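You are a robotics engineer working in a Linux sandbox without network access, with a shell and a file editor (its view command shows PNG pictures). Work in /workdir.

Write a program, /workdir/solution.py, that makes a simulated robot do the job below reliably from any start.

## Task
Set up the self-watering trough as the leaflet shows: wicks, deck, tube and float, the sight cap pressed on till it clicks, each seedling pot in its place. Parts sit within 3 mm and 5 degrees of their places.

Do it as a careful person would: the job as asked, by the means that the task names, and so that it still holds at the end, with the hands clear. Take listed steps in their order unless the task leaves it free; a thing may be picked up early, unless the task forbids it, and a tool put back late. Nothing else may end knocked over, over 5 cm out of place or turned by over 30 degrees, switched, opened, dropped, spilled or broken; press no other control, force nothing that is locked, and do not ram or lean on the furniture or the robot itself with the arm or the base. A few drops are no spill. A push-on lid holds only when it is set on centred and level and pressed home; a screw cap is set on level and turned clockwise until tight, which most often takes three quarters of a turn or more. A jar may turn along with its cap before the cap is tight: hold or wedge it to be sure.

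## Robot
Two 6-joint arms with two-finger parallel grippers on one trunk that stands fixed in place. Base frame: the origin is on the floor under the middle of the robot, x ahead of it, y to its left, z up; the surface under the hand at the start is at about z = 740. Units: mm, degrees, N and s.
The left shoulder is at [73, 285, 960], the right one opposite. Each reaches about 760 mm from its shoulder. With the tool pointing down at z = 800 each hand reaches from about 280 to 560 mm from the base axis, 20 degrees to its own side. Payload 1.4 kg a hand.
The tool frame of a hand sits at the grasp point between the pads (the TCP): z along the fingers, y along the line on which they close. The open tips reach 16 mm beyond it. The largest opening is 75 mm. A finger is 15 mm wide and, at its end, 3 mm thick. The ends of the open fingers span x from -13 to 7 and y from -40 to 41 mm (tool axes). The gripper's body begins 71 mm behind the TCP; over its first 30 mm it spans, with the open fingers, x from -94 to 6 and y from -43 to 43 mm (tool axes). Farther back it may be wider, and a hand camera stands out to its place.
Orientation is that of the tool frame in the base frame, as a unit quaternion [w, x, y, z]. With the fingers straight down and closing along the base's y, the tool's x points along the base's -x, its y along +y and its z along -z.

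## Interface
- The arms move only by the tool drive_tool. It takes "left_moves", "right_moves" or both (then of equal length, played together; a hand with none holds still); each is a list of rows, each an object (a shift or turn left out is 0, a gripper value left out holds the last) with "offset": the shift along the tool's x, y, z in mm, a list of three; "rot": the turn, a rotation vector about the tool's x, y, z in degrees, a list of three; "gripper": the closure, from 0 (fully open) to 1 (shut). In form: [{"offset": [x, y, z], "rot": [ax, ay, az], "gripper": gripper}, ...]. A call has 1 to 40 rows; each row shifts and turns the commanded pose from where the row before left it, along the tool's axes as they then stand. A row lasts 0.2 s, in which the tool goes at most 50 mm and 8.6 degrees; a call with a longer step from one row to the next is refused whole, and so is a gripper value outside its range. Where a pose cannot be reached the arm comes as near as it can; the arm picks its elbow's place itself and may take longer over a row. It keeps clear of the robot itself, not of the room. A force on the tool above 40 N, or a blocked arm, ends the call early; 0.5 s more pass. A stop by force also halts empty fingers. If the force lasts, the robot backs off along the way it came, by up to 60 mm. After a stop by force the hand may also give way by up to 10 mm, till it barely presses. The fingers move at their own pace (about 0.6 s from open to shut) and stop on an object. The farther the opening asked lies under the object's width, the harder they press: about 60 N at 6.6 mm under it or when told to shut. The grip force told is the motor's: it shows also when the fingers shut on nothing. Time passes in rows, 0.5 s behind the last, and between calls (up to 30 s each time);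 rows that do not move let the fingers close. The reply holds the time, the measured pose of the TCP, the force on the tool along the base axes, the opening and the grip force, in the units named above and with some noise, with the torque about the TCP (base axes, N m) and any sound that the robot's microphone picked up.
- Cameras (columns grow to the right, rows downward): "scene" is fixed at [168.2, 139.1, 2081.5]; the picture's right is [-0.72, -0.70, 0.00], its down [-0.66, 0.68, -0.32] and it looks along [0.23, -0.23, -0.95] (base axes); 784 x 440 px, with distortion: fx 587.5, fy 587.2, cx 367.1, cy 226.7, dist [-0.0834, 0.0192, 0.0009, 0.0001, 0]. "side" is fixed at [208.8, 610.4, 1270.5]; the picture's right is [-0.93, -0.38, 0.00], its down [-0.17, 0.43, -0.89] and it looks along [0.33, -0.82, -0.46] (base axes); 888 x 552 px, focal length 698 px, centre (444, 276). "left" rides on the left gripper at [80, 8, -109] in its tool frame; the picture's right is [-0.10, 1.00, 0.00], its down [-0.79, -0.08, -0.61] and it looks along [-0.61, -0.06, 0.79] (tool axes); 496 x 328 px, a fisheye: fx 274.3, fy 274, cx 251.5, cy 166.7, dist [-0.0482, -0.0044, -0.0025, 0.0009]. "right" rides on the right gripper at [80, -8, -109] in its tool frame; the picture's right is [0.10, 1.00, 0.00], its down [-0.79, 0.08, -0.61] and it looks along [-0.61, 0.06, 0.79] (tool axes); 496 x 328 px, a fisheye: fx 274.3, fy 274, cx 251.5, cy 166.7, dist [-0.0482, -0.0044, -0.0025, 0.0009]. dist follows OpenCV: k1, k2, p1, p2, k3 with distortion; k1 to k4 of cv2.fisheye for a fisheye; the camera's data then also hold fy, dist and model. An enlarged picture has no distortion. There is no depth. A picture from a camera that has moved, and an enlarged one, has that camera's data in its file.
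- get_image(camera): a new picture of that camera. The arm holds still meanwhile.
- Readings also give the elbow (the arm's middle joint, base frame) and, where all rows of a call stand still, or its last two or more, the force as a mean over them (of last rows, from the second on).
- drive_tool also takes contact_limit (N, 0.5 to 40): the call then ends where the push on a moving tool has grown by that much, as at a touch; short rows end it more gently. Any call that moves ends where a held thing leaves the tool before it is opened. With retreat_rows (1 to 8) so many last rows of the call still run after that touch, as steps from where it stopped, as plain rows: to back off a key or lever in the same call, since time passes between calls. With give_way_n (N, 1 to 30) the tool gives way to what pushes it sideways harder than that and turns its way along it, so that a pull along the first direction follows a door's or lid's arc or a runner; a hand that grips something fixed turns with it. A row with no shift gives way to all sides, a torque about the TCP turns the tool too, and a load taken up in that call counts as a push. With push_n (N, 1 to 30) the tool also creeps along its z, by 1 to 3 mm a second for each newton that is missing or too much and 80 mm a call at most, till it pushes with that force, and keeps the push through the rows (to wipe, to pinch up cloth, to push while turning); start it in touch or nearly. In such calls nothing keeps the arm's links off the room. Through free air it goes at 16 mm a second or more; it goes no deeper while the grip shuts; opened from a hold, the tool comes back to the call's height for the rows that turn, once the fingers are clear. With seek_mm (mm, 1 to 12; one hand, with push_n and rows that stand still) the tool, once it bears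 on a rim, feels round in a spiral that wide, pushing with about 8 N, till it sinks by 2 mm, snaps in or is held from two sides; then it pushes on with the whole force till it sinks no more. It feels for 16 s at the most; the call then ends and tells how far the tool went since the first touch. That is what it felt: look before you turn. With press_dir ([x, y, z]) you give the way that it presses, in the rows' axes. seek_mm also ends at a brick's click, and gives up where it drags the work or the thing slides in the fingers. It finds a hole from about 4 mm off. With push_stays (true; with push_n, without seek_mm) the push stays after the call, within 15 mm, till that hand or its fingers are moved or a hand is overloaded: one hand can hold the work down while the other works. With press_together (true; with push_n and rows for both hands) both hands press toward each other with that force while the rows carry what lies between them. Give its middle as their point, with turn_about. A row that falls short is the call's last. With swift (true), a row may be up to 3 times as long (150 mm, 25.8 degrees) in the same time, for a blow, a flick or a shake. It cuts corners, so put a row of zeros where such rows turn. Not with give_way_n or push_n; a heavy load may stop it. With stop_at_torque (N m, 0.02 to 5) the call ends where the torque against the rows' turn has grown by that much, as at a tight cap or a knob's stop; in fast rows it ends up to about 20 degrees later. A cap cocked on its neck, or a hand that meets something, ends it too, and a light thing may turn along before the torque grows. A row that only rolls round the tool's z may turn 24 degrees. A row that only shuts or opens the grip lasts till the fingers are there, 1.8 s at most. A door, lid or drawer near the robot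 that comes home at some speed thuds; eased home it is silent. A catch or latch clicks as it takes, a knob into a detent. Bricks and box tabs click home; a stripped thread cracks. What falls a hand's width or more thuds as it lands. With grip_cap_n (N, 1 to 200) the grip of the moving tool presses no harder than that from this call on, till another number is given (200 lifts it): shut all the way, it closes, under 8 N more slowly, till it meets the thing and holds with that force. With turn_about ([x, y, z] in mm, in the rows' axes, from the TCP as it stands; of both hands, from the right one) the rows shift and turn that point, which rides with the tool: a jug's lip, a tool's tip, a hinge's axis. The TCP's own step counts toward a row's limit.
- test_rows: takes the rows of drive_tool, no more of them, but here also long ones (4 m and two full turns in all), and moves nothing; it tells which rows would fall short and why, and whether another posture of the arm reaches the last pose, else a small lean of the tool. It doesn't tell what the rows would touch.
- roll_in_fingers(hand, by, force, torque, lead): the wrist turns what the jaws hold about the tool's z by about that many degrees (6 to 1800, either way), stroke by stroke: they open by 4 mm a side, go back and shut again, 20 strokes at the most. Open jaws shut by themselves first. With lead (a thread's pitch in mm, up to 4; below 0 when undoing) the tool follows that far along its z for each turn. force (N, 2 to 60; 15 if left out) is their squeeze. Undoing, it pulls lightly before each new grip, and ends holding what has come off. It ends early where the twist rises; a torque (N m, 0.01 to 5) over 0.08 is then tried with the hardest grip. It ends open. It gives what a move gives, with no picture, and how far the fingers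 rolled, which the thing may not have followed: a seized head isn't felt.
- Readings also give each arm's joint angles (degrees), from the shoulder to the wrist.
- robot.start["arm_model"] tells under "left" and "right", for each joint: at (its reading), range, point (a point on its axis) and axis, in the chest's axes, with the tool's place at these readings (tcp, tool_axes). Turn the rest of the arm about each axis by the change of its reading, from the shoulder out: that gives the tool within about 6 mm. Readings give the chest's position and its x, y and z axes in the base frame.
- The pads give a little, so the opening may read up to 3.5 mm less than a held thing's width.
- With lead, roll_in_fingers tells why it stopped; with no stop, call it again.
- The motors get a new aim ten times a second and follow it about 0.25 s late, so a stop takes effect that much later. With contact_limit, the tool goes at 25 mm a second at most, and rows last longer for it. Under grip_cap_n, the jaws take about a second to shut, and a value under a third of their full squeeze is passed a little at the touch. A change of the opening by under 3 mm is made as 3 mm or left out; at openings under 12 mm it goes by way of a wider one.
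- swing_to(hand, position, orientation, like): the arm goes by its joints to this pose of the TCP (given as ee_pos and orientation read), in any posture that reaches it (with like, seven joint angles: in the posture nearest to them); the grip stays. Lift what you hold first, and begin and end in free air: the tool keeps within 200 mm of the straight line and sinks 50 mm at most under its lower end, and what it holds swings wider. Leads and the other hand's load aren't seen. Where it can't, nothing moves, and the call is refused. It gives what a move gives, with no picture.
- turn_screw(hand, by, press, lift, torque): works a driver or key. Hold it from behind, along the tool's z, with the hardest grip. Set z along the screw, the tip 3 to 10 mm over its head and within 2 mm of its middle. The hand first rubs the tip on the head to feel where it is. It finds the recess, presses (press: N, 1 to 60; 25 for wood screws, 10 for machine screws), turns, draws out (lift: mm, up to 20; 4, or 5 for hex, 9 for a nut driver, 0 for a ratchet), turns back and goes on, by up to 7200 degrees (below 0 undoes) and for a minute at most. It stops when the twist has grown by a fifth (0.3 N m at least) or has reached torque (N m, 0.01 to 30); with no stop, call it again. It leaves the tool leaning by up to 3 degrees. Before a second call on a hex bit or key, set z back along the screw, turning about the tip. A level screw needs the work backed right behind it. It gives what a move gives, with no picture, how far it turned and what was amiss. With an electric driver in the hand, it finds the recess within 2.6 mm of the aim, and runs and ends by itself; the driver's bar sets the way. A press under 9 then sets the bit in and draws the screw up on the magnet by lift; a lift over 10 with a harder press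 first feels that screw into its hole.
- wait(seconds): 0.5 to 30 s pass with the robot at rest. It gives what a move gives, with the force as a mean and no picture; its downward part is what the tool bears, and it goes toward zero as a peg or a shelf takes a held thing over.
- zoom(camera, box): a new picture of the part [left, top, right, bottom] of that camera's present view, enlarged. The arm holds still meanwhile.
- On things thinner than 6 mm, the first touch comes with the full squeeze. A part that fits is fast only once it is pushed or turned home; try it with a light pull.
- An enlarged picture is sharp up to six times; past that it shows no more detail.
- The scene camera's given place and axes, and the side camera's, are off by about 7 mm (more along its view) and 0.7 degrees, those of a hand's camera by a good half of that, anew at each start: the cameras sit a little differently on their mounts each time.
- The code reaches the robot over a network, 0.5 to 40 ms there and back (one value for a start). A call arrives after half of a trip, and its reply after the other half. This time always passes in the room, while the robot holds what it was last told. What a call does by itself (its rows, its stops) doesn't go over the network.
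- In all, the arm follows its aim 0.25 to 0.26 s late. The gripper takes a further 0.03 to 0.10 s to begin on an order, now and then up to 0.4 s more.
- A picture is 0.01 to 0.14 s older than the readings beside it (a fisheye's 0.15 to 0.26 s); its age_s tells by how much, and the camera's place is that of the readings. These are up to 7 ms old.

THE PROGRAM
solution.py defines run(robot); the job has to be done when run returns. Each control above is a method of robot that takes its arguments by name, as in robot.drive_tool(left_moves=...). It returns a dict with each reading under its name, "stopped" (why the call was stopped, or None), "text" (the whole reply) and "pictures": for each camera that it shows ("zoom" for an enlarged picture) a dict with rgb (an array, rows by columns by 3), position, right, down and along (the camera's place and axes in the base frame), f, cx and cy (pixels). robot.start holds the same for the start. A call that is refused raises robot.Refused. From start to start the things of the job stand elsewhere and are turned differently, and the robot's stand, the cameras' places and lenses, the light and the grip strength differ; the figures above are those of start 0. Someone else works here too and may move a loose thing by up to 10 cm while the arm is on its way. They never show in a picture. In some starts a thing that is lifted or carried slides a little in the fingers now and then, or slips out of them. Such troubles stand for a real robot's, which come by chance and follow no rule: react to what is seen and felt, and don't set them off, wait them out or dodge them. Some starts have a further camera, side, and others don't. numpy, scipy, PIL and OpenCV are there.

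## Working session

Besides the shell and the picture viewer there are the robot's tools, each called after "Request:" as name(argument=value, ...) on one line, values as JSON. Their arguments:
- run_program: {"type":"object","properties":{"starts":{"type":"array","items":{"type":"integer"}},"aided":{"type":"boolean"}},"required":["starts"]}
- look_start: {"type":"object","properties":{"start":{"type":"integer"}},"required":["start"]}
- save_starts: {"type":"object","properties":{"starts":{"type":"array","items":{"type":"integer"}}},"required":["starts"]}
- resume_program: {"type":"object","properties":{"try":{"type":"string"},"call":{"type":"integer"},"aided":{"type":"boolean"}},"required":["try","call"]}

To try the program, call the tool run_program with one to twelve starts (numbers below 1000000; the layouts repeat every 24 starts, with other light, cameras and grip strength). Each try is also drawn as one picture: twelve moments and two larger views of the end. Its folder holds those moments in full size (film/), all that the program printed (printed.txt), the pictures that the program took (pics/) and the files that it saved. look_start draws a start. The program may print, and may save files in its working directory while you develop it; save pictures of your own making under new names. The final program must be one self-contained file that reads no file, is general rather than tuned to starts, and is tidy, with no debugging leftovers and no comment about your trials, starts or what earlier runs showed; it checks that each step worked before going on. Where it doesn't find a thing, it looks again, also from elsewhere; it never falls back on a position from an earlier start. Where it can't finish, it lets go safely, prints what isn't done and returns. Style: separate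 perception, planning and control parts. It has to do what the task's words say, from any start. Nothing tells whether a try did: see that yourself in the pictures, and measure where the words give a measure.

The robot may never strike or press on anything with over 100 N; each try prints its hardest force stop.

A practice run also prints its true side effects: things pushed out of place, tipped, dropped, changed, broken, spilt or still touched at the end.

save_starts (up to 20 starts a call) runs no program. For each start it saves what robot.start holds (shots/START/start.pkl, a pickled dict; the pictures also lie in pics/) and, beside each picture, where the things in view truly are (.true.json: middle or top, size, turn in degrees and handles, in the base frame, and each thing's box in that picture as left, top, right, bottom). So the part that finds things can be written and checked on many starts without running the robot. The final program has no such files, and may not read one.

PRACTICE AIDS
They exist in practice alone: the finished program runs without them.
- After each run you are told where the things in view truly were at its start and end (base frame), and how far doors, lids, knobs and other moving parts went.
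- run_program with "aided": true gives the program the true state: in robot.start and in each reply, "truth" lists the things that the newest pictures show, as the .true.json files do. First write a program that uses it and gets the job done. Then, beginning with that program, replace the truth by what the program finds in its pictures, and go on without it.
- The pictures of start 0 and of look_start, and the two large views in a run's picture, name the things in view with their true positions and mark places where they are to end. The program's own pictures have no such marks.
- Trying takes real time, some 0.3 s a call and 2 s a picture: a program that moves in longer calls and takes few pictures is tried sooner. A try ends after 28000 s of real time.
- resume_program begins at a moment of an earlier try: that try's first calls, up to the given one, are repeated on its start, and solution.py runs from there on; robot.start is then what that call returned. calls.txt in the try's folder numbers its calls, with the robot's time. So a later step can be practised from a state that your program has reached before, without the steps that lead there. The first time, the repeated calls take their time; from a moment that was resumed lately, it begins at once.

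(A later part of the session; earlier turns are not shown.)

```bash
cd /workdir && cp -r src /tmp/src_024 && cd dev && python3 - <<'EOF'
from ed import *
# ---------------- geometry: limits follow the estimated offsets
sub('src/a_geometry.py','''        self.limits = np.sort([self.angles(end) for end in np.array(model["range"]).T], axis=0)''',
'''        self.limits = self.read_limits = np.sort([self.angles(end) for end in np.array(model["range"]).T], axis=0)''')
sub('src/d_belief.py','''        self.state *= keep
        self.told, self.q = told, q''','''        self.state *= keep
        self.told, self.q = told, q
        self.arm.limits = self.arm.read_limits + self.error''')

# ---------------- survey
sub('src/e_survey.py','''def opened(mask, radius):''','''def distinct(rough, kind, tries, count):
    """The best `count` poses of a sweep that differ from each other, with up to `tries` of them at one place."""
    poses, tried = [], np.zeros((0, 2, 3))
    for _, pose in rough:
        marks = apply(pose, [UP * kind.height / 2, kind.corners()[0]])
        apart = np.linalg.norm(tried - marks, axis=2)
        if (apart[:, 0] < 25).sum() < tries and (apart[:, 1] > 10).all():
            poses, tried = poses + [pose], np.vstack([tried, marks[None]])
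            if len(poses) == count:
                break
    return poses


def spots_round(point, within, step):
    """A grid at height 0 round a point, as far as the table may extend."""
    spots = np.stack(np.meshgrid(np.arange(170, 860, step), np.arange(-760, 760, step), 0.0), -1).reshape(-1, 3)
    return spots[np.linalg.norm(spots[:, :2] - point[:2], axis=1) < within]


def opened(mask, radius):''')
between('src/e_survey.py','''        spots = np.stack(np.meshgrid(np.arange(170, 860, step), np.arange(-760, 760, step), 0.0), -1).reshape(-1, 3)
        spots = spots[np.linalg.norm(spots[:, :2] - near[:2], axis=1) < within]
        small''','''        for pose in [kind.turned_round(self.eye''','''        spots = spots_round(near, within, step)
        small = opened(mask & ~opened(mask, kind.radius + 25), 2) if kind.round else mask
        spots = spots[lookup(cv2.dilate(small.astype(np.uint8), disc(9)), self.pixels(spots + TABLE * UP)) > 0]
        rough = sweep(self.view, self.eye, kind.far_shape, poses, spots,
                      lambda *a: self._plausible(kind, mask, *a), 1.5 if kind.round else 3)
        fits = [self.fit(kind, pose, level_variances(pose, (step, step, 8), (0.6, 0.6, 4)))
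                for pose in distinct(rough, kind, tries, tries * (8 if kind.round else 3))]
        fits = sorted((f for f in fits if f and f.seen > 0.4), key=lambda f: -f.score)
''')
between('src/e_survey.py','class Thing(Node):','    def grip(self','''class Thing(Node):
    """One part. Its state is "lost", "loose", "held" or "seated"."""

    def __init__(self, belief, kind):
        super().__init__(belief, None, np.eye(4), variances(1, 1))
        self.kind, self.state, self.place = kind, "lost", None
        self.refuted = []          # places where it seemed to be, but wasn't
        self.sighted = self.rechecked = False

    @property
    def middle(self):
        return apply(self.pose, self.kind.shape.centre)

    @property
    def corners(self):
        return apply(self.pose, self.kind.corners())

    @property
    def top(self):
        return max(prism[-1] for prism in self.kind.prisms(self.pose))

    @property
    def lying(self):
        return self.pose[2, 2] < 0.7

    def rest(self, pose, shift, turn):
        """Sets the part down on the table, to within `shift` mm and `turn` degrees."""
        lean = 2.0 if self.kind is FLOAT or pose[2, 2] < 0.7 else 0.25
        self.put(None, pose, level_variances(pose, (shift, shift, 0.4 + lean / 2), (lean, lean, turn)))
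        self.state = "loose"

    def lose(self):
        """Keeps the last known pose only as a place to begin the search."""
        self.put(None, self.pose, variances(1, 1))
        self.state = "lost"

    def refute(self):
        if not self.sighted:
            self.refuted.append(self.middle)
        self.lose()

    def refutations(self, pose):
        """How often the part was expected at about this pose, and wasn't there."""
        return sum(np.linalg.norm(apply(pose, self.kind.shape.centre) - place) < 25 for place in self.refuted)

''')
between('src/e_survey.py','''    def refute(self):
        if not self.sighted:
            self.refuted.append(self.middle)
        self.state, self.sighted''','class Bench:','''    def in_full_view(self, camera, view):
        X = apply(inv(camera.pose), self.corners)
        return bool(view.holds(view.project(X)).all() and (X[:, 2] > 20).all())


''')
sub('src/e_survey.py','''    def survey(self, viewer, view, arms):''','''    def neighbours(self, point, within):
        """The loose things round a point, the largest first."""
        near = [t for t in self.standing([self.leaflet])
                if t.state == "loose" and np.linalg.norm(t.middle - point) < within + t.kind.radius]
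        return sorted(near, key=lambda t: -t.kind.radius)

    def hidden_share(self, points, eye, without):
        """The share of the points that other things hide from an eye."""
        hidden = [t.kind.screen.hides(apply(inv(t.pose), points), apply(inv(t.pose), eye), 1.0) for t in self.standing(without)]
        return np.any(hidden, axis=0).mean()

    def perches(self, kind, point, within):
        """Spots round a point, with their heights over the table, on which a part may have come to rest."""
        spots = spots_round(point, within, 3.0 if kind.round else 6.0)
        if self.trough.state == "lost":
            return spots
        near = np.abs(apply(inv(self.trough.pose), spots)[:, :2]) < np.array([132, 37]) + (0 if kind.round else 90)
        over = spots[near.all(1)]
        return np.vstack([spots] + [over + level * UP for level in (FLOOR + 3, 30, LEDGE + PLATE)])

    def survey(self, viewer, view, arms):''')
sub('src/e_survey.py','''                thing.state = "lost"
        for thing in self.things:''','''                thing.lose()
        for thing in self.things:''')
sub('src/e_survey.py','''                     for fit in attempt() if fit and fit.score > least
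                     and all(np.linalg.norm(apply(survey.eye @ fit.pose, kind.shape.centre) - p) > 25 for p in thing.refuted)]''',
'''                     for fit in attempt() if fit and fit.score > least and not thing.refutations(survey.eye @ fit.pose)]''')
sub('src/e_survey.py','''        thing.rest(pose, 30, 10)
''','''        thing.rest(pose, 30, 10)
        thing.sighted = False
''')

# ---------------- eyes
sub('src/e_teyes.py','''        return hand.camera.look_at(np.vstack([apply(t.pose, t.kind.corners()) for t in things]), margin)''',
'''        return hand.camera.look_at(np.vstack([t.corners for t in things]), margin)''')
sub('src/e_teyes.py','''        thing.doubt(moved * surprising)
''','''        if surprising:
            thing.doubt(moved + (thing.state == "loose") * level_variances(thing.pose, (40, 40, 0), (0, 0, 10)))
''')
open('/workdir/src/e_teyes.py','a').write('''
    def search(self, hand, thing, point, within, guesses=()):
        """Looks for a lost thing at some guessed poses, and lying or standing anywhere round a point."""
        kind, view = thing.kind, hand.camera.look_at(ring_points(within + 20, 0, n=8) + point, 15)
        for other in self.bench.neighbours(point, within):
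            self.measure(hand, view, self.bench.landmark if other is self.bench.trough else other)
        thing.put(None, frame(None, point), variances(1, 1))
        eye, screens = hand.camera.pose, self.screens(hand, thing)
        poses = list(guesses)
        for lying in (False, True)[:1 + kind.round]:
            rough = sweep(view, eye, kind.shape, resting_poses(kind, lying), self.bench.perches(kind, point, within),
                          lambda pose, spots: (spots, np.zeros(len(spots))), 3)
            poses += distinct(rough, kind, 3, 9)
        poses += [kind.turned_round(pose) for pose in poses if kind.two_ended]
        fits = [fit_shape(view, kind.shape, inv(eye) @ pose, level_variances(pose, (4, 4, 10), (8, 8, 4)), screens) for pose in poses]
        twins = [t.middle for t in self.bench.standing() if t.kind is kind or {t.kind, kind} == {WICK, FLOAT}]
        fits = [f for f in fits if f and f.count >= 25 and f.found > 0.65 and f.score > 0.3 and thing.refutations(eye @ f.pose) < 2
                and all(np.linalg.norm((apply(eye @ f.pose, kind.shape.centre) - p)[:2]) > 11 for p in twins)]
        if fits:
            fit = max(fits, key=lambda f: f.score + 0.1 * f.seen)
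            thing.put(None, eye @ fit.pose, variances(8, 10))
            thing.state, thing.sighted = "loose", False
            self.belief.update(hand.camera, thing, fit.blurred(variances(1, 1)))
            self.last_survey.explain(kind, thing.pose)
            self.map_clutter()
        return bool(fits)
''')

# ---------------- planning
between('src/f_plan.py','def sources_of(thing):','def best_route','''def sources_of(room, thing):
    """The thing's site; one that lies, and whose ends are alike, counts both ways round."""
    poses = [thing.pose] + [thing.kind.turned_round(thing.pose)] * int(thing.kind.reversible and thing.lying)
    rises = np.arange(30.0, 100, 10)
    free = room.clearance(shifted(thing.pose, np.outer(rises, UP)), thing.kind.balls(), table=False) > 3
    return [Site(pose, rises[free.argmax()], play, (7 - play) / 3) for pose in poses for play in (7.0, 4.0)]


''')
s=open('/workdir/src/f_plan.py').read().replace('sources_of(thing)','sources_of(room, thing)').replace('sources_of(blocker)','sources_of(room, blocker)'); open('/workdir/src/f_plan.py','w').write(s)
between('src/f_plan.py','def viewpoint(room','class Planner:','')
sub('src/f_plan.py','''    def _margin(self, things, hops):''','''    def viewpoints(self, hands, points, distance, *without):
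        """Up to three (hand, tool pose) from which a hand's camera sees the points, from different sides; the best first."""
        room, target, views = self.room(), points.mean(0), []
        turn, tilt, slope, farther = np.array(list(itertools.product(
            (0, 45, -45, 90, -90), range(-15, 60, 5), (0.45, 0.2), (1, 1.2, 1.45)))).T
        for hand in hands:
            R = tool_rotation(heading(target - hand.arm.base) + turn, tilt)
            sights = unit(R[:, :, 2] - slope[:, None] * R[:, :, 0])
            eyes = target - sights * distance * farther[:, None]
            poses = frame(R, eyes - R @ hand.camera.local[:3, 3])
            q, slack = hand.arm.solve(poses)
            costs = (np.arccos(-sights[:, 2]) / DEG / 35) ** 2 + np.abs(turn) / 120 + 2 * farther - 2 * slope + (q[:, 4] / 45) ** 2
            good = np.flatnonzero(slack > 5)
            good = good[np.argsort(costs[good])[:120]]
            views += [(costs[i] + 8 * self.bench.hidden_share(points, eyes[i], without), sights[i], hand, poses[i])
                      for i in good[room.arm_clearance(hand.arm, q[good], hand_balls(FULL_GAP)) >= FAR]]
        chosen = []
        for view in sorted(views, key=lambda v: v[0]):
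            if len(chosen) < 3 and all(angle_between(view[1], other[1]) > 20 for other in chosen):
                chosen.append(view)
        return [view[2:] for view in chosen]

    def search_places(self, thing):
        """Where to look for a lost thing: where it was last, at the trough, and then all over the table."""
        grid = np.array([(x, y, TABLE) for x in range(330, 760, 140) for y in range(-640, 641, 160)], float)
        known = [(*t.middle[:2], TABLE) for t in (thing, self.bench.trough) if t.middle[2] > TABLE]
        first = np.array(known[0] if known else grid.mean(0))
        ends = [apply(self.bench.trough.pose, (x, 0, 0)) for x in (-60, 60) if self.bench.trough.state == "loose"]
        return [first] + sorted([*ends, *grid], key=lambda p: np.linalg.norm(p - first) - 200 * any(p is end for end in ends))

    def _margin(self, things, hops):''')
sub('src/f_plan.py','''        return np.vstack([apply(thing.pose, thing.kind.corners()), *mouth])''','''        return np.vstack([thing.corners, *mouth])''')
sub('src/f_plan.py','''            return apply(self.guide.pose, TROUGH.corners())''','''            return self.guide.corners''')
sub('src/f_plan.py','''[hull(apply(t.pose, t.kind.corners())) for t in things if t.kind is LEAFLET]''','''[hull(t.corners) for t in things if t.kind is LEAFLET]''')

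# ---------------- hand
sub('src/h_hand.py','''        self.held = self.held_gap = None
''','''        self.held = self.held_gap = None
        self.clicks, self.registered = 0, False
''')
sub('src/h_hand.py','''            self.tool.moved(*self._readings())
            if self.reply["stopped"]:''','''            self.tool.moved(*self._readings())
            self.clicks += bool(re.search(r"heard:.*(snap|click)", self.reply["text"]))
            if self.reply["stopped"]:''')
between('src/h_hand.py','''        """Passes through stages''','''        path, pose, force''','''        """Passes through stages (true pose, force), leading the soft joints so that a point of the tool exerts that force."""
''')
between('src/h_hand.py','''        sounds = ''','''    def open(self''','\n')
sub('src/a_geometry.py','import itertools\n','import itertools\nimport re\n')
EOF
cat > /workdir/src/i_handle.py <<'EOF'


# ======================================================================================
# Control: taking, carrying and placing parts
# ======================================================================================

class Trouble(Exception):
    """A step didn't go as planned; the bench has to be looked over again."""


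class Handler:
    """Carries out hops, checking each stage by sight and touch."""

    def __init__(self, bench, eyes, planner, hands):
        self.bench, self.eyes, self.planner, self.hands = bench, eyes, planner, hands

    # ---- travelling

    def balls(self, hand):
        balls = hand_balls(hand.gap)
        if hand.held:
            part = hand.held.kind.balls()
            balls = np.vstack([balls, np.c_[apply(hand.held.local, part[:, :3]), part[:, 3]]])
        return balls

    def swing(self, hand, q, gap=None):
        """Travels to the joint angles through free air."""
        room = self.planner.room()
        for _ in range(3):
            way = find_way(room, hand.arm, hand.joints, q, self.balls(hand))
            arrived = hand.follow(way[1:], 25 if hand.held else 35, gap)
            self.check_grip(hand)
            if arrived:
                return
            hand.go(shifted(hand.pose, 15 * UP))
        raise Trouble("the arm doesn't get through")

    def travel(self, hand, pose, gap=None):
        for other in self.hands:
            if other is not hand:
                self.park(other)
        self.swing(hand, hand.arm.solve(pose)[0], gap)
        hand.settle(pose, 4, 1)

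    def park(self, hand):
        if np.abs(hand.joints - hand.parked).max() > 8:
            self.swing(hand, hand.parked)

    def check_grip(self, hand):
        if hand.held and hand.gap < hand.held_gap - 4:
            thing, hand.held = hand.held, None
            thing.lose()
            raise Trouble(f"the {thing.kind.name} slipped out of the fingers")

    # ---- looking

    def look_over(self, hand, thing):
        """Measures a loose thing and its neighbours from where the hand is; tells what `Eyes.measure` tells of the thing."""
        near = [t for t in self.bench.neighbours(thing.middle, 110) if t is not thing]
        for t in near + [thing]:
            t.doubt(t.shake() / 8)
        view, missing = self.eyes.picture(hand, [thing], 80), []
        for t in near:
            seen = self.eyes.measure(hand, view, self.bench.landmark if t is self.bench.trough else t)
            if seen is False and not t.rechecked and t.in_full_view(hand.camera, view):
                missing.append(t)
            t.rechecked = t in missing or (t.rechecked and not seen)
        if thing.kind.two_ended and not thing.sighted:
            self.eyes.check_ends(hand, view, thing)
        seen = self.eyes.measure(hand, view, self.bench.landmark if thing is self.bench.trough else thing)
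        if seen:
            thing.sighted = hand.registered = True
        if missing:
            raise Trouble(f"the {missing[0].kind.name} may have been moved")
        return seen

    def sight(self, hands, thing):
        """Makes sure from a safe height that a loose thing is where it is thought to be."""
        for hand, pose in self.planner.viewpoints(hands, thing.corners, 260, thing)[:2]:
            self.travel(hand, pose, FULL_GAP)
            if not hand.registered:
                self.eyes.find_fingers(hand)
            if self.look_over(hand, thing):
                return
        thing.refute()
        raise Trouble(f"the {thing.kind.name} isn't where it was")

    def search(self, thing, seats=()):
        """Looks with the hands' cameras for a thing that the scene camera doesn't show."""
        guesses = [shifted(seat.pose, up * UP) for seat in seats for up in (0, 10)]
        for n, point in enumerate(self.planner.search_places(thing)):
            within = 110 if thing.kind.round else 160
            for hand, pose in self.planner.viewpoints(self.hands, ring_points(60, 15, n=8) + point, 2.6 * within)[:2 if n < 3 else 1]:
                self.travel(hand, pose, FULL_GAP)
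                if self.eyes.search(hand, thing, point, within, guesses):
                    return
        raise Trouble(f"the {thing.kind.name} is nowhere to be seen")

    def measure_held(self, hand):
        thing = hand.held
        thing.doubt(thing.shake() / 100)
        if self.eyes.measure(hand, self.eyes.picture(hand, [thing], 8), thing) is False:
            raise Trouble(f"the {thing.kind.name} isn't seen in the fingers")

    # ---- taking

    def hover(self, thing, hop):
        """Brings the open hand over the thing; tells whether it sees it from there."""
        gap, rise = opening(hop.grasp, hop.source), max(thing.top - hop.take[2, 3] + 30, 45)
        pose = hover_pose(self.planner.room(), hop.hand.arm, hop.take, rise, hand_balls(gap))
        self.travel(hop.hand, pose, min(gap + 20, FULL_GAP))
        return self.look_over(hop.hand, thing)

    def approach(self, thing, hop):
        """Looks at the thing with the hand that is to take it."""
        if not (hop.hand.registered and self.hover(thing, hop)):
            self.sight([hop.hand], thing)

    def take(self, thing, hop):
        hand, kind, gap = hop.hand, thing.kind, opening(hop.grasp, hop.source)
        grasp, rise = inv(thing.pose) @ hop.take, max(thing.top - hop.take[2, 3] + 20, 20)
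        away = twist_between(hand.pose, hop.take)
        if np.linalg.norm(away[3:]) > 12 * DEG or np.linalg.norm(away[:3]) > 1.5 * rise + 60:
            self.hover(thing, hop)
        above = shifted(thing.pose @ grasp, rise * UP)
        hand.go(shifted(above, max(hand.pose[2, 3] - above[2, 3], 0) * UP), above, gap=gap)
        for height in (rise, 0):
            seen = self.eyes.measure(hand, self.eyes.picture(hand, [thing], 8), thing)
            if seen is False and height:
                raise Trouble(f"the {kind.name} isn't where it was")
            if seen is None:
                self.look_over(hand, thing)
            hand.settle(shifted(thing.pose @ grasp, height * UP), 1.2)
            hand.settle(thing.pose @ grasp, 1.2)
        hand.close(kind.squeeze)
        if not -4 < hand.gap - hop.grasp.width < 3:
            hand.open(gap)
            hand.go(above)
            thing.sighted = False
            thing.refute()
            raise Trouble(f"the fingers didn't close well on the {kind.name}")
        thing.grip(hand.tool, hop.grasp)
        hand.held, hand.held_gap = thing, hand.gap
        hand.go(shifted(hand.pose, hop.source.rise * UP))
        self.check_grip(hand)

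    # ---- setting down

    def holding_at(self, hand, pose):
        """The tool's pose that brings the held part to a pose; a round part keeps its present spin."""
        thing = hand.held
        if thing.kind.round:
            pose = frame(turn_onto(thing.pose[:3, 2], pose[:3, 2]) @ thing.pose[:3, :3], pose[:3, 3])
        return pose @ inv(thing.local)

    def carry(self, hand, sites):
        """Takes the held part to a place above the best of the sites, and tells which; None if none will do."""
        placing = self.planner.placing(hand.held, hand, sites)
        if placing:
            self.travel(hand, shifted(placing[1], placing[0].rise * UP))
        return placing and placing[0]

    def release(self, hand, site):
        thing, hand.held = hand.held, None
        hand.open(min(hand.gap + 2 * site.play + 1, FULL_GAP))
        hand.go(shifted(hand.pose, max(thing.top - hand.pose[2, 3] + 25, 25) * UP), step=8)

    def set_down(self, hand, site):
        """Lowers the held part onto the table and lets it go."""
        thing = hand.held
        self.eyes.measure(hand, self.eyes.picture(hand, [thing], 8), thing)
        hand.settle(self.holding_at(hand, shifted(site.pose, 5 * UP)), 0.8)
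        hand.settle(self.holding_at(hand, shifted(site.pose, -0.5 * UP)), 0.8, 2)
        self.check_grip(hand)
        if thing.pose[2, 3] > site.pose[2, 3] + 9:
            raise Trouble(f"something is under the {thing.kind.name}")
        thing.rest(shifted(site.pose, (thing.pose - site.pose)[:3, 3] * (1, 1, 0)), 3, 4)
        self.release(hand, site)

    def put_aside(self, hand):
        """Sets the held part down at any free place."""
        site = self.carry(hand, self.planner.stops(self.planner.room(), hand.held)) or self.carry(
            hand, self.planner.stops(self.planner.room(), hand.held, lying=True))
        if not site:
            raise Trouble(f"there is no place for the {hand.held.kind.name}")
        self.set_down(hand, site)

    # ---- inserting

    def hold_over(self, hand, seat, height):
        return self.holding_at(hand, shifted(seat.pose, height * UP))

    def look_in(self, hand, seat):
        self.check_grip(hand)
        view = hand.camera.look_at(seat.outline(hand.held), 8)
        for thing in dict.fromkeys((self.bench.landmark, seat.guide, hand.held)):
            self.eyes.measure(hand, view, thing)

    def align(self, hand, seat, height):
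        """Holds the part `height` over its seat, looking and correcting until it is about centred there."""
        for _ in range(4):
            hand.settle(self.hold_over(hand, seat, height), 1.0, 3, hand.held.local[:3, 3])
            self.look_in(hand, seat)
            if seat.offset(hand.held) < 2 and seat.lean(hand.held) < 1.5:
                return

    def lower(self, hand, seat, height, width=0.0):
        """Centres the part and lowers it gently to a height over its seat; tells whether it got there.

        With a `width` it bears on what it meets, and feels round in a spiral that wide.
        """
        goal = self.hold_over(hand, seat, height)
        spiral = [shifted(goal, direction(30 * i) * width * np.sqrt(i / 32)) for i in range(1, 33)] + [goal]
        hand.go(shifted(goal, (hand.pose - goal)[2, 3] * UP), goal, *spiral * bool(width), step=3, touching=True)
        self.check_grip(hand)
        return hand.pose[2, 3] - goal[2, 3] < 3

    def enter(self, hand, seat, height):
        """Leads the part's foot through an opening; where it meets the rim, it feels for the way in."""
        for width in (2.0, 3.0, 4.0):
            self.align(hand, seat, height + 3)
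            if self.lower(hand, seat, height - 6):
                return
            self.look_in(hand, seat)
            if self.lower(hand, seat, height - 7, width):
                return
            self.look_in(hand, seat)
            hand.go(self.hold_over(hand, seat, height + 3))
        raise Trouble(f"the {hand.held.kind.name} doesn't go in")

    def leaning(self, hand, seat, way, out, height, lean):
        """The tool's pose that holds the part's foot `out` mm to one side of its seat, and leans the part that way."""
        return self.holding_at(hand, frame(rot(np.cross(UP, way) * lean * DEG), seat.pose[:3, 3] + out * way + height * UP))

    def hook(self, hand, seat):
        """Works the cap's tight mouth onto the tube: its low side catches the rim, and it is righted while drawn against it."""
        cap, ahead = hand.held, heading(hand.pose[:3, 2] - hand.pose[:3, 0])
        ways = [direction(ahead + turn) for turn in (0, 180, 90, -90)]
        poses = np.array([self.leaning(hand, seat, way, 3, CAP_DEPTH, 15) for way in ways])
        way = ways[np.argmin(hold_costs(self.planner.room(), hand.arm, poses, hand.gap, 5) + (0, 1, 3, 3))]
        at = functools.partial(self.leaning, hand, seat, way)
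        for out, over in ((3, 1), (4.5, 0), (2, 0.5), (6, -1)):
            for _ in range(2):
                hand.settle(at(out, CAP_DEPTH + 6, 15), 0.8, 3, cap.local[:3, 3])
                self.look_in(hand, seat)
            hand.go(at(out, CAP_DEPTH + over, 15), step=3, touching=True)
            hand.bear([(at(0, CAP_DEPTH + over, 15), 0 * UP), (at(1 - out, CAP_DEPTH + over - 0.5, 15), -0.7 * way)], cap.local[:3, 3])
            hand.bear([(at(-2, CAP_DEPTH - 1, 10), -0.7 * way - UP), (at(-2, CAP_DEPTH - 3, 5), -0.7 * way - 2 * UP),
                       (at(-1, 2, 0), -0.3 * way - 3 * UP)], cap.local[:3, 3])
            self.look_in(hand, seat)
            if seat.height(cap) < CAP_DEPTH - 3 and seat.offset(cap) < 7 and seat.lean(cap) < 6:
                return
            hand.go(shifted(hand.pose, (CAP_DEPTH + 7 - seat.height(cap)) * UP))
        raise Trouble("the sight cap doesn't go onto the tube")

    def press(self, hand, seat):
        """Presses the cap down, harder each time, till it clicks."""
        clicks = hand.clicks
        self.hook(hand, seat)
        for force in (14, 20, 26, 32, 32):
            pose = self.hold_over(hand, seat, seat.height(hand.held))
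            hand.bear([(pose, -f * UP) for f in (3, force, force, 0)], hand.held.local[:3, 3])
            self.look_in(hand, seat)
            if hand.clicks > clicks:
                return
        raise Trouble("the sight cap doesn't click")

    def insert(self, hand, site):
        """Leads the held part through its seat's openings, one after the other, and lets it go there."""
        thing, seat, landmark = hand.held, site.seat, self.bench.landmark
        self.measure_held(hand)
        self.bench.trough.doubt(self.bench.trough.shake() / 8)
        if self.eyes.measure(hand, self.eyes.picture(hand, [landmark], 10), landmark) is False:
            raise Trouble("the trough isn't where it was")
        for height in seat.gates:
            if height > site.drop:
                self.enter(hand, seat, height)
        if thing.kind is CAP:
            self.press(hand, seat)
        elif seat.height(thing) > site.drop + 2:
            self.lower(hand, seat, site.drop)
        thing.seat(seat)
        self.release(hand, site)
        self.inspect([hand], thing)

    def sits(self, hand, view, thing):
        """Whether the picture shows the part in its place."""
        for guide in dict.fromkeys((self.bench.landmark, thing.place.guide)):
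            if guide is not thing:
                self.eyes.measure(hand, view, guide)
        return self.eyes.measure(hand, view, thing) and thing.place.holds(thing)

    def inspect(self, hands, thing):
        """Looks, if need be from several sides, at whether a part that was let go sits in its place."""
        for hand, pose in self.planner.viewpoints(hands, thing.corners, 200, thing):
            self.travel(hand, pose)
            if self.sits(hand, self.eyes.picture(hand, [thing], 60 if thing.kind.round else 15), thing):
                return
            thing.seat(thing.place)
        if thing.kind is not CAP:      # its click has shown that it is home
            thing.lose()
            raise Trouble(f"the {thing.kind.name} doesn't sit right")

    def review(self, things):
        """Checks in one picture that the things still sit in their places, and looks closer where it doesn't show that."""
        for hand, pose in self.planner.viewpoints(self.hands, np.vstack([t.corners for t in things]), 260, *things)[:1]:
            self.travel(hand, pose)
            view = self.eyes.picture(hand, [self.bench.trough, *things], 10)
            things = [t for t in things if not self.sits(hand, view, t)]
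        for thing in things:
            thing.seat(thing.place)
            self.inspect(self.hands, thing)
EOF
cd /workdir/dev && python3 - <<'EOF'
from ed import *
between('src/j_job.py','class Job:',None,'''class Job:
    """Works through the steps, and starts afresh from what it sees whenever something has gone wrong."""

    PATIENCE = 32          # for one part: each pick or place takes 1 of it, each trouble 4

    def __init__(self, robot):
        self.bench = Bench()
        self.hands = [Hand(robot, side, self.bench.belief) for side in ("left", "right")]
        self.eyes = Eyes(robot, self.bench, self.hands)
        self.planner = Planner(self.bench, self.hands)
        self.handler = Handler(self.bench, self.eyes, self.planner, self.hands)
        self.steps, self.failures = leaflet_steps(self.bench), (Trouble, robot.Refused, np.linalg.LinAlgError)
        self.hop, self.surveyed, self.deliveries = None, False, 0

    def prepare(self):
        """Measures how the hands' cameras sit, and clears the scene camera's view."""
        for hand in self.hands:
            for gap in (FULL_GAP, 40):
                hand.open(gap)
                self.eyes.find_fingers(hand)
            hand.follow([hand.parked])

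    def survey(self):
        for hand in self.hands:
            self.handler.park(hand)
        self.eyes.survey()
        self.surveyed = True

    def find_trough(self):
        trough = self.bench.trough
        if trough.state == "lost":
            self.handler.search(trough)
            self.survey()
        self.handler.sight([min(self.hands, key=lambda hand: np.linalg.norm(hand.arm.base - trough.middle))], trough)
        self.eyes.map_clutter()

    def fetch(self, things, seats):
        """Picks up one of the things, or what is in its way."""
        if all(thing.state == "lost" for thing in things):
            self.handler.search(things[0], seats)
        things, seen = [thing for thing in things if thing.state == "loose"], set()
        while True:
            plan = self.planner.next_hop(things, [site for seat in seats for site in seat.sites()])
            if not plan:
                raise Trouble(f"there is no way to bring the {things[0].kind.name} to its place")
            thing, self.hop = plan
            if (thing, self.hop.hand) in seen:
                self.deliveries = 0
                return self.handler.take(thing, self.hop)
            self.handler.approach(thing, self.hop)
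            seen.add((thing, self.hop.hand))

    def deliver(self, hand):
        """Brings the held part to where its hop ends; where that fails again and again, it is set down to be taken anew."""
        self.deliveries += 1
        target = self.hop.target
        hopeful = self.bench.trough.sighted and self.deliveries <= (2 if target.seat else 1)
        site = hopeful and self.handler.carry(hand, target.seat.sites() if target.seat else [target])
        if not site:
            self.handler.put_aside(hand)
        elif site.seat:
            self.handler.insert(hand, site)
        else:
            self.handler.set_down(hand, site)

    def open_steps(self):
        """The parts and the free seats of the steps that aren't done."""
        steps = [([t for t in things if t.state != "seated"],
                  [seat for seat in seats if not any(t.state == "seated" and t.place is seat for t in things)])
                 for things, seats in self.steps]
        return [(things, seats) for things, seats in steps if seats]

    def advance(self):
        """Does what is to be done next; tells whether the job is finished."""
        if not self.surveyed:
            self.survey()
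        holders, steps = [hand for hand in self.hands if hand.held], self.open_steps()
        if holders:
            self.deliver(holders[0])
        elif self.bench.trough.state == "lost" or not self.bench.trough.sighted:
            self.find_trough()
        elif steps:
            self.fetch(*steps[0])
        else:
            self.handler.review([*self.bench.pots.values(), self.bench.cap])
            return True
        return False

    def work(self):
        patience, fewest = self.PATIENCE, np.inf
        while patience > 0:
            try:
                if self.advance():
                    return
                patience -= 1
            except self.failures as trouble:
                print("Looking again:", trouble)
                patience, self.surveyed = patience - 4, False
            left = sum(len(seats) for _, seats in self.open_steps())
            if left < fewest:
                patience, fewest = self.PATIENCE, left

    def finish(self):
        """Lets go of what is still held, draws the hands back and tells how the job stands."""
        for hand in self.hands:
            for action in (self.handler.put_aside, self.handler.put_aside, self.handler.park):
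                try:
                    if hand.held or action == self.handler.park:
                        action(hand)
                except self.failures as trouble:
                    print("While clearing up:", trouble)
        left = [thing.kind.name for things, _ in self.open_steps() for thing in things]
        print("Not done: " + ", ".join(left) if left else "The trough is set up.")


def run(robot):
    job = Job(robot)
    job.prepare()
    try:
        job.work()
    finally:
        job.finish()
''')
sub('src/f_plan.py','''    def stops(self, room, thing):
        nearest = self.bench.clutter.front + 45
        lying = resting_sites(room, thing.kind, True, nearest) if thing.lying else []
        return lying + (resting_sites(room, thing.kind, False, nearest) if thing.kind is not FLOAT or thing.lying else [])''',
'''    def stops(self, room, thing, lying=False):
        """Free places for the thing to stand; also to lie, if it lies already or that is asked for."""
        ways = (True, False) if thing.kind.round and (lying or thing.lying) else (False,)
        return [site for way in ways for site in resting_sites(room, thing.kind, way, self.bench.clutter.front + 45)]''')
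sub('dev/log.py',"_trace(Handler,'inspect',None,lambda s,h,t:f\"{t.kind.name} {_rel(t.place,t)}\")","_trace(Handler,'sits',None,lambda s,h,v,t:f\"{t.kind.name} {_rel(t.place,t)}\")\n_trace(Eyes,'find_fingers',None,lambda s,h:h.side)\n_trace(Handler,'sight',lambda s,h,t:t.kind.name)\n_trace(Eyes,'search',None,lambda s,h,t,p,*a:f'{t.kind.name} round {p} at {t.middle} axis {t.pose[:3,2]}')")
sub('dev/log.py',"_ck(Job,'fetch'); _ck(Job,'deliver'); _ck(Handler,'press')","_ck(Job,'advance')")
sub('dev/log.py',"def resumed(job): job.work()","def resumed(job): job.work(); job.finish()")
sub('dev/log.py',"        if isinstance(o,Survey): return ('none',)\n","        if isinstance(o,View): return ('view',o.f,o.centre,o.told,o.size)\n        if o is _S['rob'].Refused: return ('refused',)\n")
sub('dev/log.py',"        if p[0]=='pic'","        if p[0]=='refused': return _S['rob'].Refused\n        if p[0]=='view':\n            v=View.__new__(View); v.f,v.centre,v.told,v.size=p[1:]; return v\n        if p[0]=='pic'")
EOF
cd .. && python3 dev/build.py dev/log.py && python3 -m pyflakes solution.py 2>/dev/null | head; grep -n "viewpoint(" src/*.py
```

```text
(no output)
```

```bash
cd /workdir/dev && python3 - <<'EOF'
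from ed import *
sub('src/f_plan.py',"sites += [Site(poses[i], penalty=((FAR - clear[i]) / 12) ** 2) for i in chosen]","sites += [Site(poses[i], penalty=((FAR - clear[i]) / 12) ** 2 + 3 * (kind is FLOAT and not lying)) for i in chosen]")
sub('src/e_survey.py','''        self.sighted = self.rechecked = False
''','''        self.sighted = self.rechecked = False      # a hand has seen it where it is; a hand has missed it once
        self.concealed = False                     # the scene camera doesn't show it
''')
sub('src/e_survey.py','''        self.state = "loose"

    def lose''','''        self.state, self.concealed = "loose", False

    def lose''')
sub('src/e_survey.py','''            if thing.state == "loose" and not self._confirm''','''            if thing.state == "loose" and not thing.concealed and not self._confirm''')
sub('src/e_teyes.py','''            thing.state, thing.sighted = "loose", False''','''            thing.state, thing.sighted, thing.concealed = "loose", False, True''')
sub('src/e_survey.py','''    def standing(self, without=()):''','''    def either_way(self, thing):
        """Whether the thing's ends may be mistaken; a trough with parts in it can't have turned round unnoticed."""
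        filled = thing is self.trough and any(t.state == "seated" for t in self.things)
        return thing.kind.two_ended and not filled

    def standing(self, without=()):''')
sub('src/e_survey.py','''if fit and fit.score > least and not thing.refutations(survey.eye @ fit.pose)]''','''if fit and fit.score > least and not thing.refutations(survey.eye @ fit.pose)
                     and (kind is not TROUGH or self.either_way(thing) or (survey.eye @ fit.pose)[:3, 0] @ thing.pose[:3, 0] > 0)]''')
sub('src/i_handle.py','if thing.kind.two_ended and not thing.sighted:','if self.bench.either_way(thing) and not thing.sighted:')
sub('src/i_handle.py','''        raise Trouble("the sight cap doesn't click")''','''        if seat.height(hand.held) > 2:
            raise Trouble("the sight cap doesn't go home")
        print("The sight cap is pressed home, but no click was heard.")''')
sub('src/e_teyes.py','''        thing.put(None, frame(None, point), variances(1, 1))
        eye, screens = hand.camera.pose, self.screens(hand, thing)
''','''        eye = hand.camera.pose
        screens = [(hand_shape(FULL_GAP), inv(eye) @ hand.pose, 0.8)] + [
            (t.kind.screen, inv(eye) @ t.pose, 1.5) for t in self.bench.standing()]
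''')
sub('src/e_teyes.py','''        poses += [kind.turned_round(pose) for pose in poses if kind.two_ended]
''','''        poses += [kind.turned_round(pose) for pose in poses if kind.two_ended]
        poses = [pose for pose in poses if kind is not TROUGH or self.bench.either_way(thing) or pose[:3, 0] @ thing.pose[:3, 0] > 0]
''')
EOF
cd .. && python3 dev/build.py dev/log.py
```

```text
(no output)
```

Request:
run_program(starts=[1,4,12,13])

```text
start 1: the program ran to its end; ended at 454 s after 311 calls; force stops 0; side effects: none; picture: runs/025_start1/film.png
truly, at the start (base frame, mm): watering trough middle [538.0, -190.0, 771.0], turned -90.0 degrees; clay wick middle [537.0, -9.0, 758.0], turned -128.0 degrees; clay wick middle [602.0, -278.0, 758.0], turned 133.0 degrees; clay wick middle [322.0, -328.0, 758.0], turned -99.0 degrees; pot deck middle [451.0, 154.0, 754.0], turned 141.0 degrees; level tube middle [403.0, -372.0, 775.0], turned -137.0 degrees; level float middle [348.0, -138.0, 789.0], turned -90.0 degrees; pink seedling pot middle [613.0, -514.0, 787.0], turned -39.0 degrees; yellow seedling pot middle [473.0, -401.0, 787.0], turned 55.0 degrees; blue seedling pot middle [579.0, -421.0, 787.0], turned -3.0 degrees; sight cap middle [301.0, -433.0, 755.0], turned -17.0 degrees; parts block middle [348.0, -95.0, 748.0], turned -90.0 degrees; filter screen middle [438.0, -615.0, 757.0], turned -90.0 degrees; valve wheel middle [348.0, -665.0, 753.0], turned -90.0 degrees; filter bowl middle [533.0, -630.0, 767.0], turned -90.0 degrees; pressure gauge middle [358.0, -750.0, 755.0], turned -65.0 degrees
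truly, at the end (base frame, mm): watering trough middle [538.0, -190.0, 771.0], turned -90.0 degrees; clay wick middle [537.0, -150.0, 766.0], turned -138.0 degrees; clay wick middle [537.0, -230.0, 766.0], turned -79.0 degrees; pot deck middle [537.0, -190.0, 804.0], turned -90.0 degrees; level tube middle [538.0, -288.0, 783.0], turned -109.0 degrees; level float middle [538.0, -288.0, 792.0], turned -121.0 degrees; pink seedling pot middle [537.0, -91.0, 812.0], turned 61.0 degrees; yellow seedling pot middle [536.0, -150.0, 812.0], turned 124.0 degrees; blue seedling pot middle [537.0, -229.0, 812.0], turned 77.0 degrees; sight cap middle [538.0, -288.0, 835.0], turned 177.0 degrees; plant carton back bottom flap middle [332.0, 570.0, 751.0], turned to 0.0 degrees (shut 90.0, open 0.0); plant carton right bottom flap middle [336.0, 535.0, 744.0], turned to -0.0 degrees (shut 90.0, open 0.0); valve wheel middle [348.0, -665.0, 753.0], turned -90.0 degrees; plant carton front bottom flap middle [332.0, 720.0, 742.0], turned to 0.0 degrees (shut 90.0, open 0.0); pressure gauge middle [358.0, -750.0, 755.0], turned -65.0 degrees; plant carton left bottom flap middle [336.0, 755.0, 748.0], turned to 0.0 degrees (shut 90.0, open 0.0)
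truly, parts that move: plant carton back bottom flap turns from 90 (shut) to 0 (open) degrees: 0 at the start, 0 to 0 on the way, 0 at the end; plant carton right bottom flap turns from 90 (shut) to 0 (open) degrees: -0 at the start, -0 to -0 on the way, -0 at the end; plant carton front bottom flap turns from 90 (shut) to 0 (open) degrees: 0 at the start, 0 to 0 on the way, 0 at the end; plant carton right wall turns from 90 (shut) to 0 (open) degrees: 2 at the start, 2 to 2 on the way, 2 at the end; plant carton left bottom flap turns from 90 (shut) to 0 (open) degrees: 0 at the start, 0 to 0 on the way, 0 at the end
The trough is set up.

start 4: the program ran to its end; ended at 950 s after 612 calls; force stops 0; side effects: none; picture: runs/025_start4/film.png
truly, at the start (base frame, mm): watering trough middle [538.0, -90.0, 771.0], turned -90.0 degrees; clay wick middle [470.0, -32.0, 758.0], turned 152.0 degrees; clay wick middle [575.0, 74.0, 758.0], turned -13.0 degrees; clay wick middle [344.0, -336.0, 758.0], turned 16.0 degrees; pot deck middle [415.0, 194.0, 754.0], turned 172.0 degrees; level tube middle [624.0, -288.0, 775.0], turned -42.0 degrees; level float middle [358.0, -113.0, 789.0], turned -90.0 degrees; pink seedling pot middle [357.0, -394.0, 787.0], turned -71.0 degrees; yellow seedling pot middle [291.0, -188.0, 787.0], turned -94.0 degrees; blue seedling pot middle [412.0, -233.0, 787.0], turned 100.0 degrees; sight cap middle [439.0, -117.0, 755.0], turned 116.0 degrees; valve wheel middle [348.0, -565.0, 753.0], turned -90.0 degrees; pressure gauge middle [358.0, -650.0, 755.0], turned -65.0 degrees; filter screen middle [438.0, -515.0, 757.0], turned -90.0 degrees; parts block middle [358.0, -70.0, 748.0], turned -90.0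 degrees; filter bowl middle [533.0, -530.0, 767.0], turned -90.0 degrees
truly, at the end (base frame, mm): watering trough middle [538.0, -90.0, 771.0], turned -90.0 degrees; clay wick middle [538.0, -130.0, 766.0], turned 153.0 degrees; clay wick middle [539.0, 8.0, 766.0], turned 50.0 degrees; clay wick middle [538.0, -50.0, 766.0], turned 66.0 degrees; pot deck middle [537.0, -89.0, 804.0], turned -90.0 degrees; level tube middle [538.0, -188.0, 783.0], turned -39.0 degrees; level float middle [538.0, -188.0, 792.0], turned -101.0 degrees; pink seedling pot middle [538.0, 10.0, 812.0], turned -41.0 degrees; yellow seedling pot middle [536.0, -50.0, 812.0], turned -75.0 degrees; blue seedling pot middle [538.0, -128.0, 812.0], turned 160.0 degrees; sight cap middle [538.0, -188.0, 835.0], turned -167.0 degrees; plant carton right bottom flap middle [336.0, 635.0, 744.0], turned to -0.0 degrees (shut 90.0, open 0.0); plant carton back bottom flap middle [332.0, 670.0, 751.0], turned to 0.0 degrees (shut 90.0, open 0.0); valve wheel middle [348.0, -565.0, 753.0], turned -90.0 degrees; pressure gauge middle [358.0, -650.0, 755.0], turned -65.0 degrees; address label middle [463.0, 440.0, 815.0], turned -90.0 degrees
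truly, parts that move: plant carton right bottom flap turns from 90 (shut) to 0 (open) degrees: -0 at the start, -0 to -0 on the way, -0 at the end; plant carton back bottom flap turns from 90 (shut) to 0 (open) degrees: 0 at the start, 0 to 0 on the way, 0 at the end
Looking again: the wick isn't where it was
Looking again: the wick isn't where it was
Looking again: the wick isn't where it was
Looking again: the wick isn't where it was
Looking again: the deck doesn't sit right
Looking again: the deck doesn't sit right
Looking again: the deck doesn't sit right
Looking again: the deck doesn't sit right
Looking again: the tube doesn't go in
Looking again: the tube doesn't go in
The trough is set up.

start 12: the program ran to its end; ended at 587 s after 384 calls; force stops 0; side effects: none; picture: runs/025_start12/film.png
truly, at the start (base frame, mm): watering trough middle [513.0, -136.0, 771.0], turned -104.0 degrees; clay wick middle [398.0, -176.0, 758.0], turned 13.0 degrees; clay wick middle [270.0, -131.0, 758.0], turned 141.0 degrees; clay wick middle [374.0, -381.0, 758.0], turned -171.0 degrees; pot deck middle [401.0, 221.0, 754.0], turned -42.0 degrees; level tube middle [369.0, -227.0, 775.0], turned -43.0 degrees; level float middle [308.0, -113.0, 789.0], turned -90.0 degrees; pink seedling pot middle [470.0, -370.0, 787.0], turned 148.0 degrees; yellow seedling pot middle [274.0, -292.0, 787.0], turned -142.0 degrees; blue seedling pot middle [656.0, -424.0, 787.0], turned 7.0 degrees; sight cap middle [391.0, -97.0, 755.0], turned 165.0 degrees; parts block middle [308.0, -70.0, 748.0], turned -90.0 degrees; filter screen middle [388.0, -515.0, 757.0], turned -90.0 degrees; valve wheel middle [298.0, -565.0, 753.0], turned -90.0 degrees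; filter bowl middle [483.0, -530.0, 767.0], turned -90.0 degrees; trough leaflet middle [711.0, -133.0, 873.0], turned -92.0 degrees
truly, at the end (base frame, mm): watering trough middle [513.0, -136.0, 771.0], turned -104.0 degrees; clay wick middle [503.0, -175.0, 766.0], turned -6.0 degrees; clay wick middle [536.0, -41.0, 766.0], turned 141.0 degrees; clay wick middle [522.0, -97.0, 766.0], turned -152.0 degrees; pot deck middle [513.0, -137.0, 804.0], turned -103.0 degrees; level tube middle [490.0, -231.0, 783.0], turned -41.0 degrees; level float middle [490.0, -231.0, 792.0], turned -122.0 degrees; pink seedling pot middle [534.0, -41.0, 812.0], turned -143.0 degrees; yellow seedling pot middle [521.0, -99.0, 812.0], turned -162.0 degrees; blue seedling pot middle [502.0, -175.0, 812.0], turned 87.0 degrees; sight cap middle [490.0, -231.0, 835.0], turned 141.0 degrees; plant carton right bottom flap middle [286.0, 635.0, 744.0], turned to -0.0 degrees (shut 90.0, open 0.0); plant carton back bottom flap middle [282.0, 670.0, 751.0], turned to 0.0 degrees (shut 90.0, open 0.0); valve wheel middle [298.0, -565.0, 753.0], turned -90.0 degrees; pressure gauge middle [308.0, -650.0, 755.0], turned -65.0 degrees; address label middle [413.0, 440.0, 815.0], turned -90.0 degrees
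truly, parts that move: plant carton right bottom flap turns from 90 (shut) to 0 (open) degrees: -0 at the start, -0 to -0 on the way, -0 at the end; plant carton back bottom flap turns from 90 (shut) to 0 (open) degrees: 0 at the start, 0 to 0 on the way, 0 at the end; plant carton right wall turns from 90 (shut) to 0 (open) degrees: 2 at the start, 2 to 2 on the way, 2 at the end
Looking again: the wick isn't where it was
Looking again: the wick isn't where it was
Looking again: the wick isn't where it was
Looking again: the wick isn't where it was
Looking again: the wick isn't where it was
Looking again: the wick isn't where it was
Looking again: the wick isn't where it was
The trough is set up.

start 13: the program ran to its end; ended at 341 s after 239 calls; force stops 0; side effects: none; picture: runs/025_start13/film.png
truly, at the start (base frame, mm): watering trough middle [559.0, -11.0, 771.0], turned -119.0 degrees; clay wick middle [378.0, -293.0, 758.0], turned 162.0 degrees; clay wick middle [535.0, -247.0, 758.0], turned 92.0 degrees; clay wick middle [375.0, -242.0, 758.0], turned 57.0 degrees; pot deck middle [510.0, 262.0, 754.0], turned -177.0 degrees; level tube middle [377.0, -411.0, 775.0], turned 167.0 degrees; level float middle [396.0, -121.0, 789.0], turned -98.0 degrees; pink seedling pot middle [604.0, -385.0, 787.0], turned -92.0 degrees; yellow seedling pot middle [646.0, -238.0, 787.0], turned -94.0 degrees; blue seedling pot middle [443.0, -290.0, 787.0], turned 160.0 degrees; sight cap middle [407.0, 123.0, 755.0], turned -113.0 degrees; parts block middle [402.0, -79.0, 748.0], turned -98.0 degrees; filter screen middle [488.0, -465.0, 757.0], turned -90.0 degrees; valve wheel middle [398.0, -515.0, 753.0], turned -90.0 degrees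; filter bowl middle [583.0, -480.0, 767.0], turned -90.0 degrees
truly, at the end (base frame, mm): watering trough middle [559.0, -11.0, 771.0], turned -119.0 degrees; clay wick middle [578.0, 23.0, 766.0], turned -139.0 degrees; clay wick middle [605.0, 74.0, 766.0], turned 133.0 degrees; clay wick middle [540.0, -47.0, 766.0], turned 77.0 degrees; pot deck middle [558.0, -12.0, 804.0], turned -118.0 degrees; level tube middle [512.0, -98.0, 783.0], turned -152.0 degrees; level float middle [512.0, -97.0, 792.0], turned -110.0 degrees; pink seedling pot middle [604.0, -385.0, 787.0], turned -92.0 degrees; yellow seedling pot middle [646.0, -238.0, 787.0], turned -94.0 degrees; blue seedling pot middle [443.0, -290.0, 787.0], turned 160.0 degrees; sight cap middle [407.0, 123.0, 755.0], turned -113.0 degrees; valve wheel middle [398.0, -515.0, 753.0], turned -90.0 degrees; pressure gauge middle [408.0, -600.0, 755.0], turned -65.0 degrees; plant carton right bottom flap middle [386.0, 685.0, 744.0], turned to -0.0 degrees (shut 90.0, open 0.0); plant carton back bottom flap middle [382.0, 720.0, 751.0], turned to 0.0 degrees (shut 90.0, open 0.0)
truly, parts that move: plant carton right bottom flap turns from 90 (shut) to 0 (open) degrees: -0 at the start, -0 to -0 on the way, -0 at the end; plant carton back bottom flap turns from 90 (shut) to 0 (open) degrees: 0 at the start, 0 to 0 on the way, 0 at the end
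Looking again: there is no way to bring the sight cap to its place
Looking again: there is no way to bring the sight cap to its place
Looking again: there is no way to bring the sight cap to its place
Looking again: there is no way to bring the sight cap to its place
Looking again: there is no way to bring the sight cap to its place
Looking again: there is no way to bring the sight cap to its place
Looking again: there is no way to bring the sight cap to its place
Looking again: there is no way to bring the sight cap to its place
Not done: sight cap, yellow pot, pink pot, blue pot
```

```bash
cd /workdir; grep -n -B9 "!! Look" runs/025_start12/out.txt | grep -v "settle\|CHECKP" | cut -c1-160 | head -60
```

```text
61-  m- c42 wick/loose None
63-  m21 c44 trough/loose True n48 found 0.96 score 0.62 sur 0 d [-0.8  -0.33  0.17] lean 0.2 at [ 512. -136.  740.]
64-  m22 c44 parts block/loose True n31 found 1.00 score 0.64 sur 0 d [-0.77 -0.14  0.27] lean 0.1 at [307. -72. 740.]
65-  m23 c44 sight cap/loose True n116 found 0.97 score 0.70 sur 0 d [-0.04 -0.2   0.19] lean 0.2 at [ 414. -105.  756.]
66-  m24 c44 tube/loose True n114 found 0.87 score 0.62 sur 1 d [ 0.15 -0.24 -0.45] lean 0.1 at [ 370. -229.  740.]
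67-  m25 c44 float/loose True n19 found 1.00 score 0.77 sur 0 d [-0.09  0.24  0.3 ] lean 0.5 at [ 307. -115.  745.]
68-  m- c44 wick/loose None
69-  m- c44 wick/loose None
70:!! Looking again: the wick isn't where it was
--
91-  m- c53 wick/loose None
93-  m34 c55 trough/loose True n93 found 0.81 score 0.58 sur 1 d [-0.55 -2.96 -0.65] lean 0.3 at [ 513. -135.  740.]
94-  m35 c55 parts block/loose True n22 found 1.00 score 0.65 sur 0 d [ 0.25 -0.54 -0.05] lean 0.0 at [307. -72. 740.]
95-  m36 c55 sight cap/loose True n123 found 0.93 score 0.64 sur 0 d [ 0.3  -0.01  0.02] lean 0.3 at [ 415. -104.  756.]
96-  m37 c55 tube/loose True n117 found 0.98 score 0.69 sur 0 d [ 0.18 -0.01 -0.11] lean 0.1 at [ 370. -228.  740.]
97-  m- c55 float/loose None
98-  m- c55 wick/loose None
99-  m- c55 wick/loose None
100:!! Looking again: the wick isn't where it was
--
121-  m- c64 wick/loose None
123-  m46 c66 trough/loose True n83 found 0.84 score 0.58 sur 0 d [ 1.42 -0.89  0.09] lean 0.1 at [ 513. -135.  740.]
124-  m47 c66 parts block/loose True n20 found 1.00 score 0.64 sur 0 d [-0.33 -0.02  0.06] lean 0.0 at [306. -71. 740.]
125-  m48 c66 sight cap/loose True n123 found 0.89 score 0.62 sur 1 d [ 0.41  0.25 -0.26] lean 0.6 at [ 414. -104.  756.]
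126-  m49 c66 tube/loose True n114 found 0.96 score 0.70 sur 0 d [-0.17  0.08  0.14] lean 0.0 at [ 369. -228.  740.]
127-  m- c66 float/loose None
128-  m- c66 wick/loose None
129-  m- c66 wick/loose None
130:!! Looking again: the wick isn't where it was
--
151-  m- c75 wick/loose None
153-  m58 c77 trough/loose True n84 found 0.80 score 0.59 sur 1 d [ 0.05 -2.97 -0.51] lean 0.3 at [ 513. -135.  740.]
154-  m59 c77 parts block/loose True n23 found 1.00 score 0.65 sur 0 d [ 0.08 -0.79 -0.03] lean 0.0 at [307. -71. 740.]
155-  m60 c77 sight cap/loose True n123 found 0.93 score 0.63 sur 0 d [ 0.27 -0.26  0.06] lean 0.2 at [ 414. -104.  756.]
156-  m61 c77 tube/loose True n119 found 0.97 score 0.68 sur 1 d [ 0.22  0.05 -0.18] lean 0.2 at [ 369. -228.  740.]
157-  m- c77 float/loose None
158-  m- c77 wick/loose None
159-  m- c77 wick/loose None
160:!! Looking again: the wick isn't where it was
--
181-  m- c86 wick/loose None
183-  m70 c88 trough/loose True n84 found 0.83 score 0.60 sur 1 d [ 0.58 -2.54 -0.49] lean 0.3 at [ 513. -135.  740.]
184-  m71 c88 parts block/loose True n23 found 1.00 score 0.65 sur 0 d [ 0.33 -0.57 -0.07] lean 0.0 at [307. -71. 740.]
185-  m72 c88 sight cap/loose True n123 found 0.91 score 0.63 sur 0 d [0.36 0.04 0.09] lean 0.3 at [ 414. -104.  756.]
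186-  m73 c88 tube/loose True n117 found 0.96 score 0.68 sur 0 d [ 0.29  0.15 -0.09] lean 0.1 at [ 369. -228.  740.]
187-  m- c88 float/loose None
188-  m- c88 wick/loose None
189-  m- c88 wick/loose None
190:!! Looking again: the wick isn't where it was
--
211-  m- c98 wick/loose None
213-  m82 c100 trough/loose True n83 found 0.87 score 0.61 sur 1 d [-0.23 -2.77 -1.03] lean 0.3 at [ 512. -135.  740.]
214-  m83 c100 parts block/loose True n22 found 1.00 score 0.64 sur 0 d [ 0.01 -0.66 -0.  ] lean 0.0 at [307. -71. 740.]
215-  m84 c100 sight cap/loose True n123 found 0.93 score 0.64 sur 0 d [ 0.26 -0.1   0.04] lean 0.3 at [ 414. -103.  756.]
216-  m85 c100 tube/loose True n117 found 0.96 score 0.69 sur 1 d [ 0.15  0.23 -0.21] lean 0.2 at [ 369. -227.  740.]
217-  m- c100 float/loose None
218-  m- c100 wick/loose None
219-  m- c100 wick/loose None
220:!! Looking again: the wick isn't where it was
--
```

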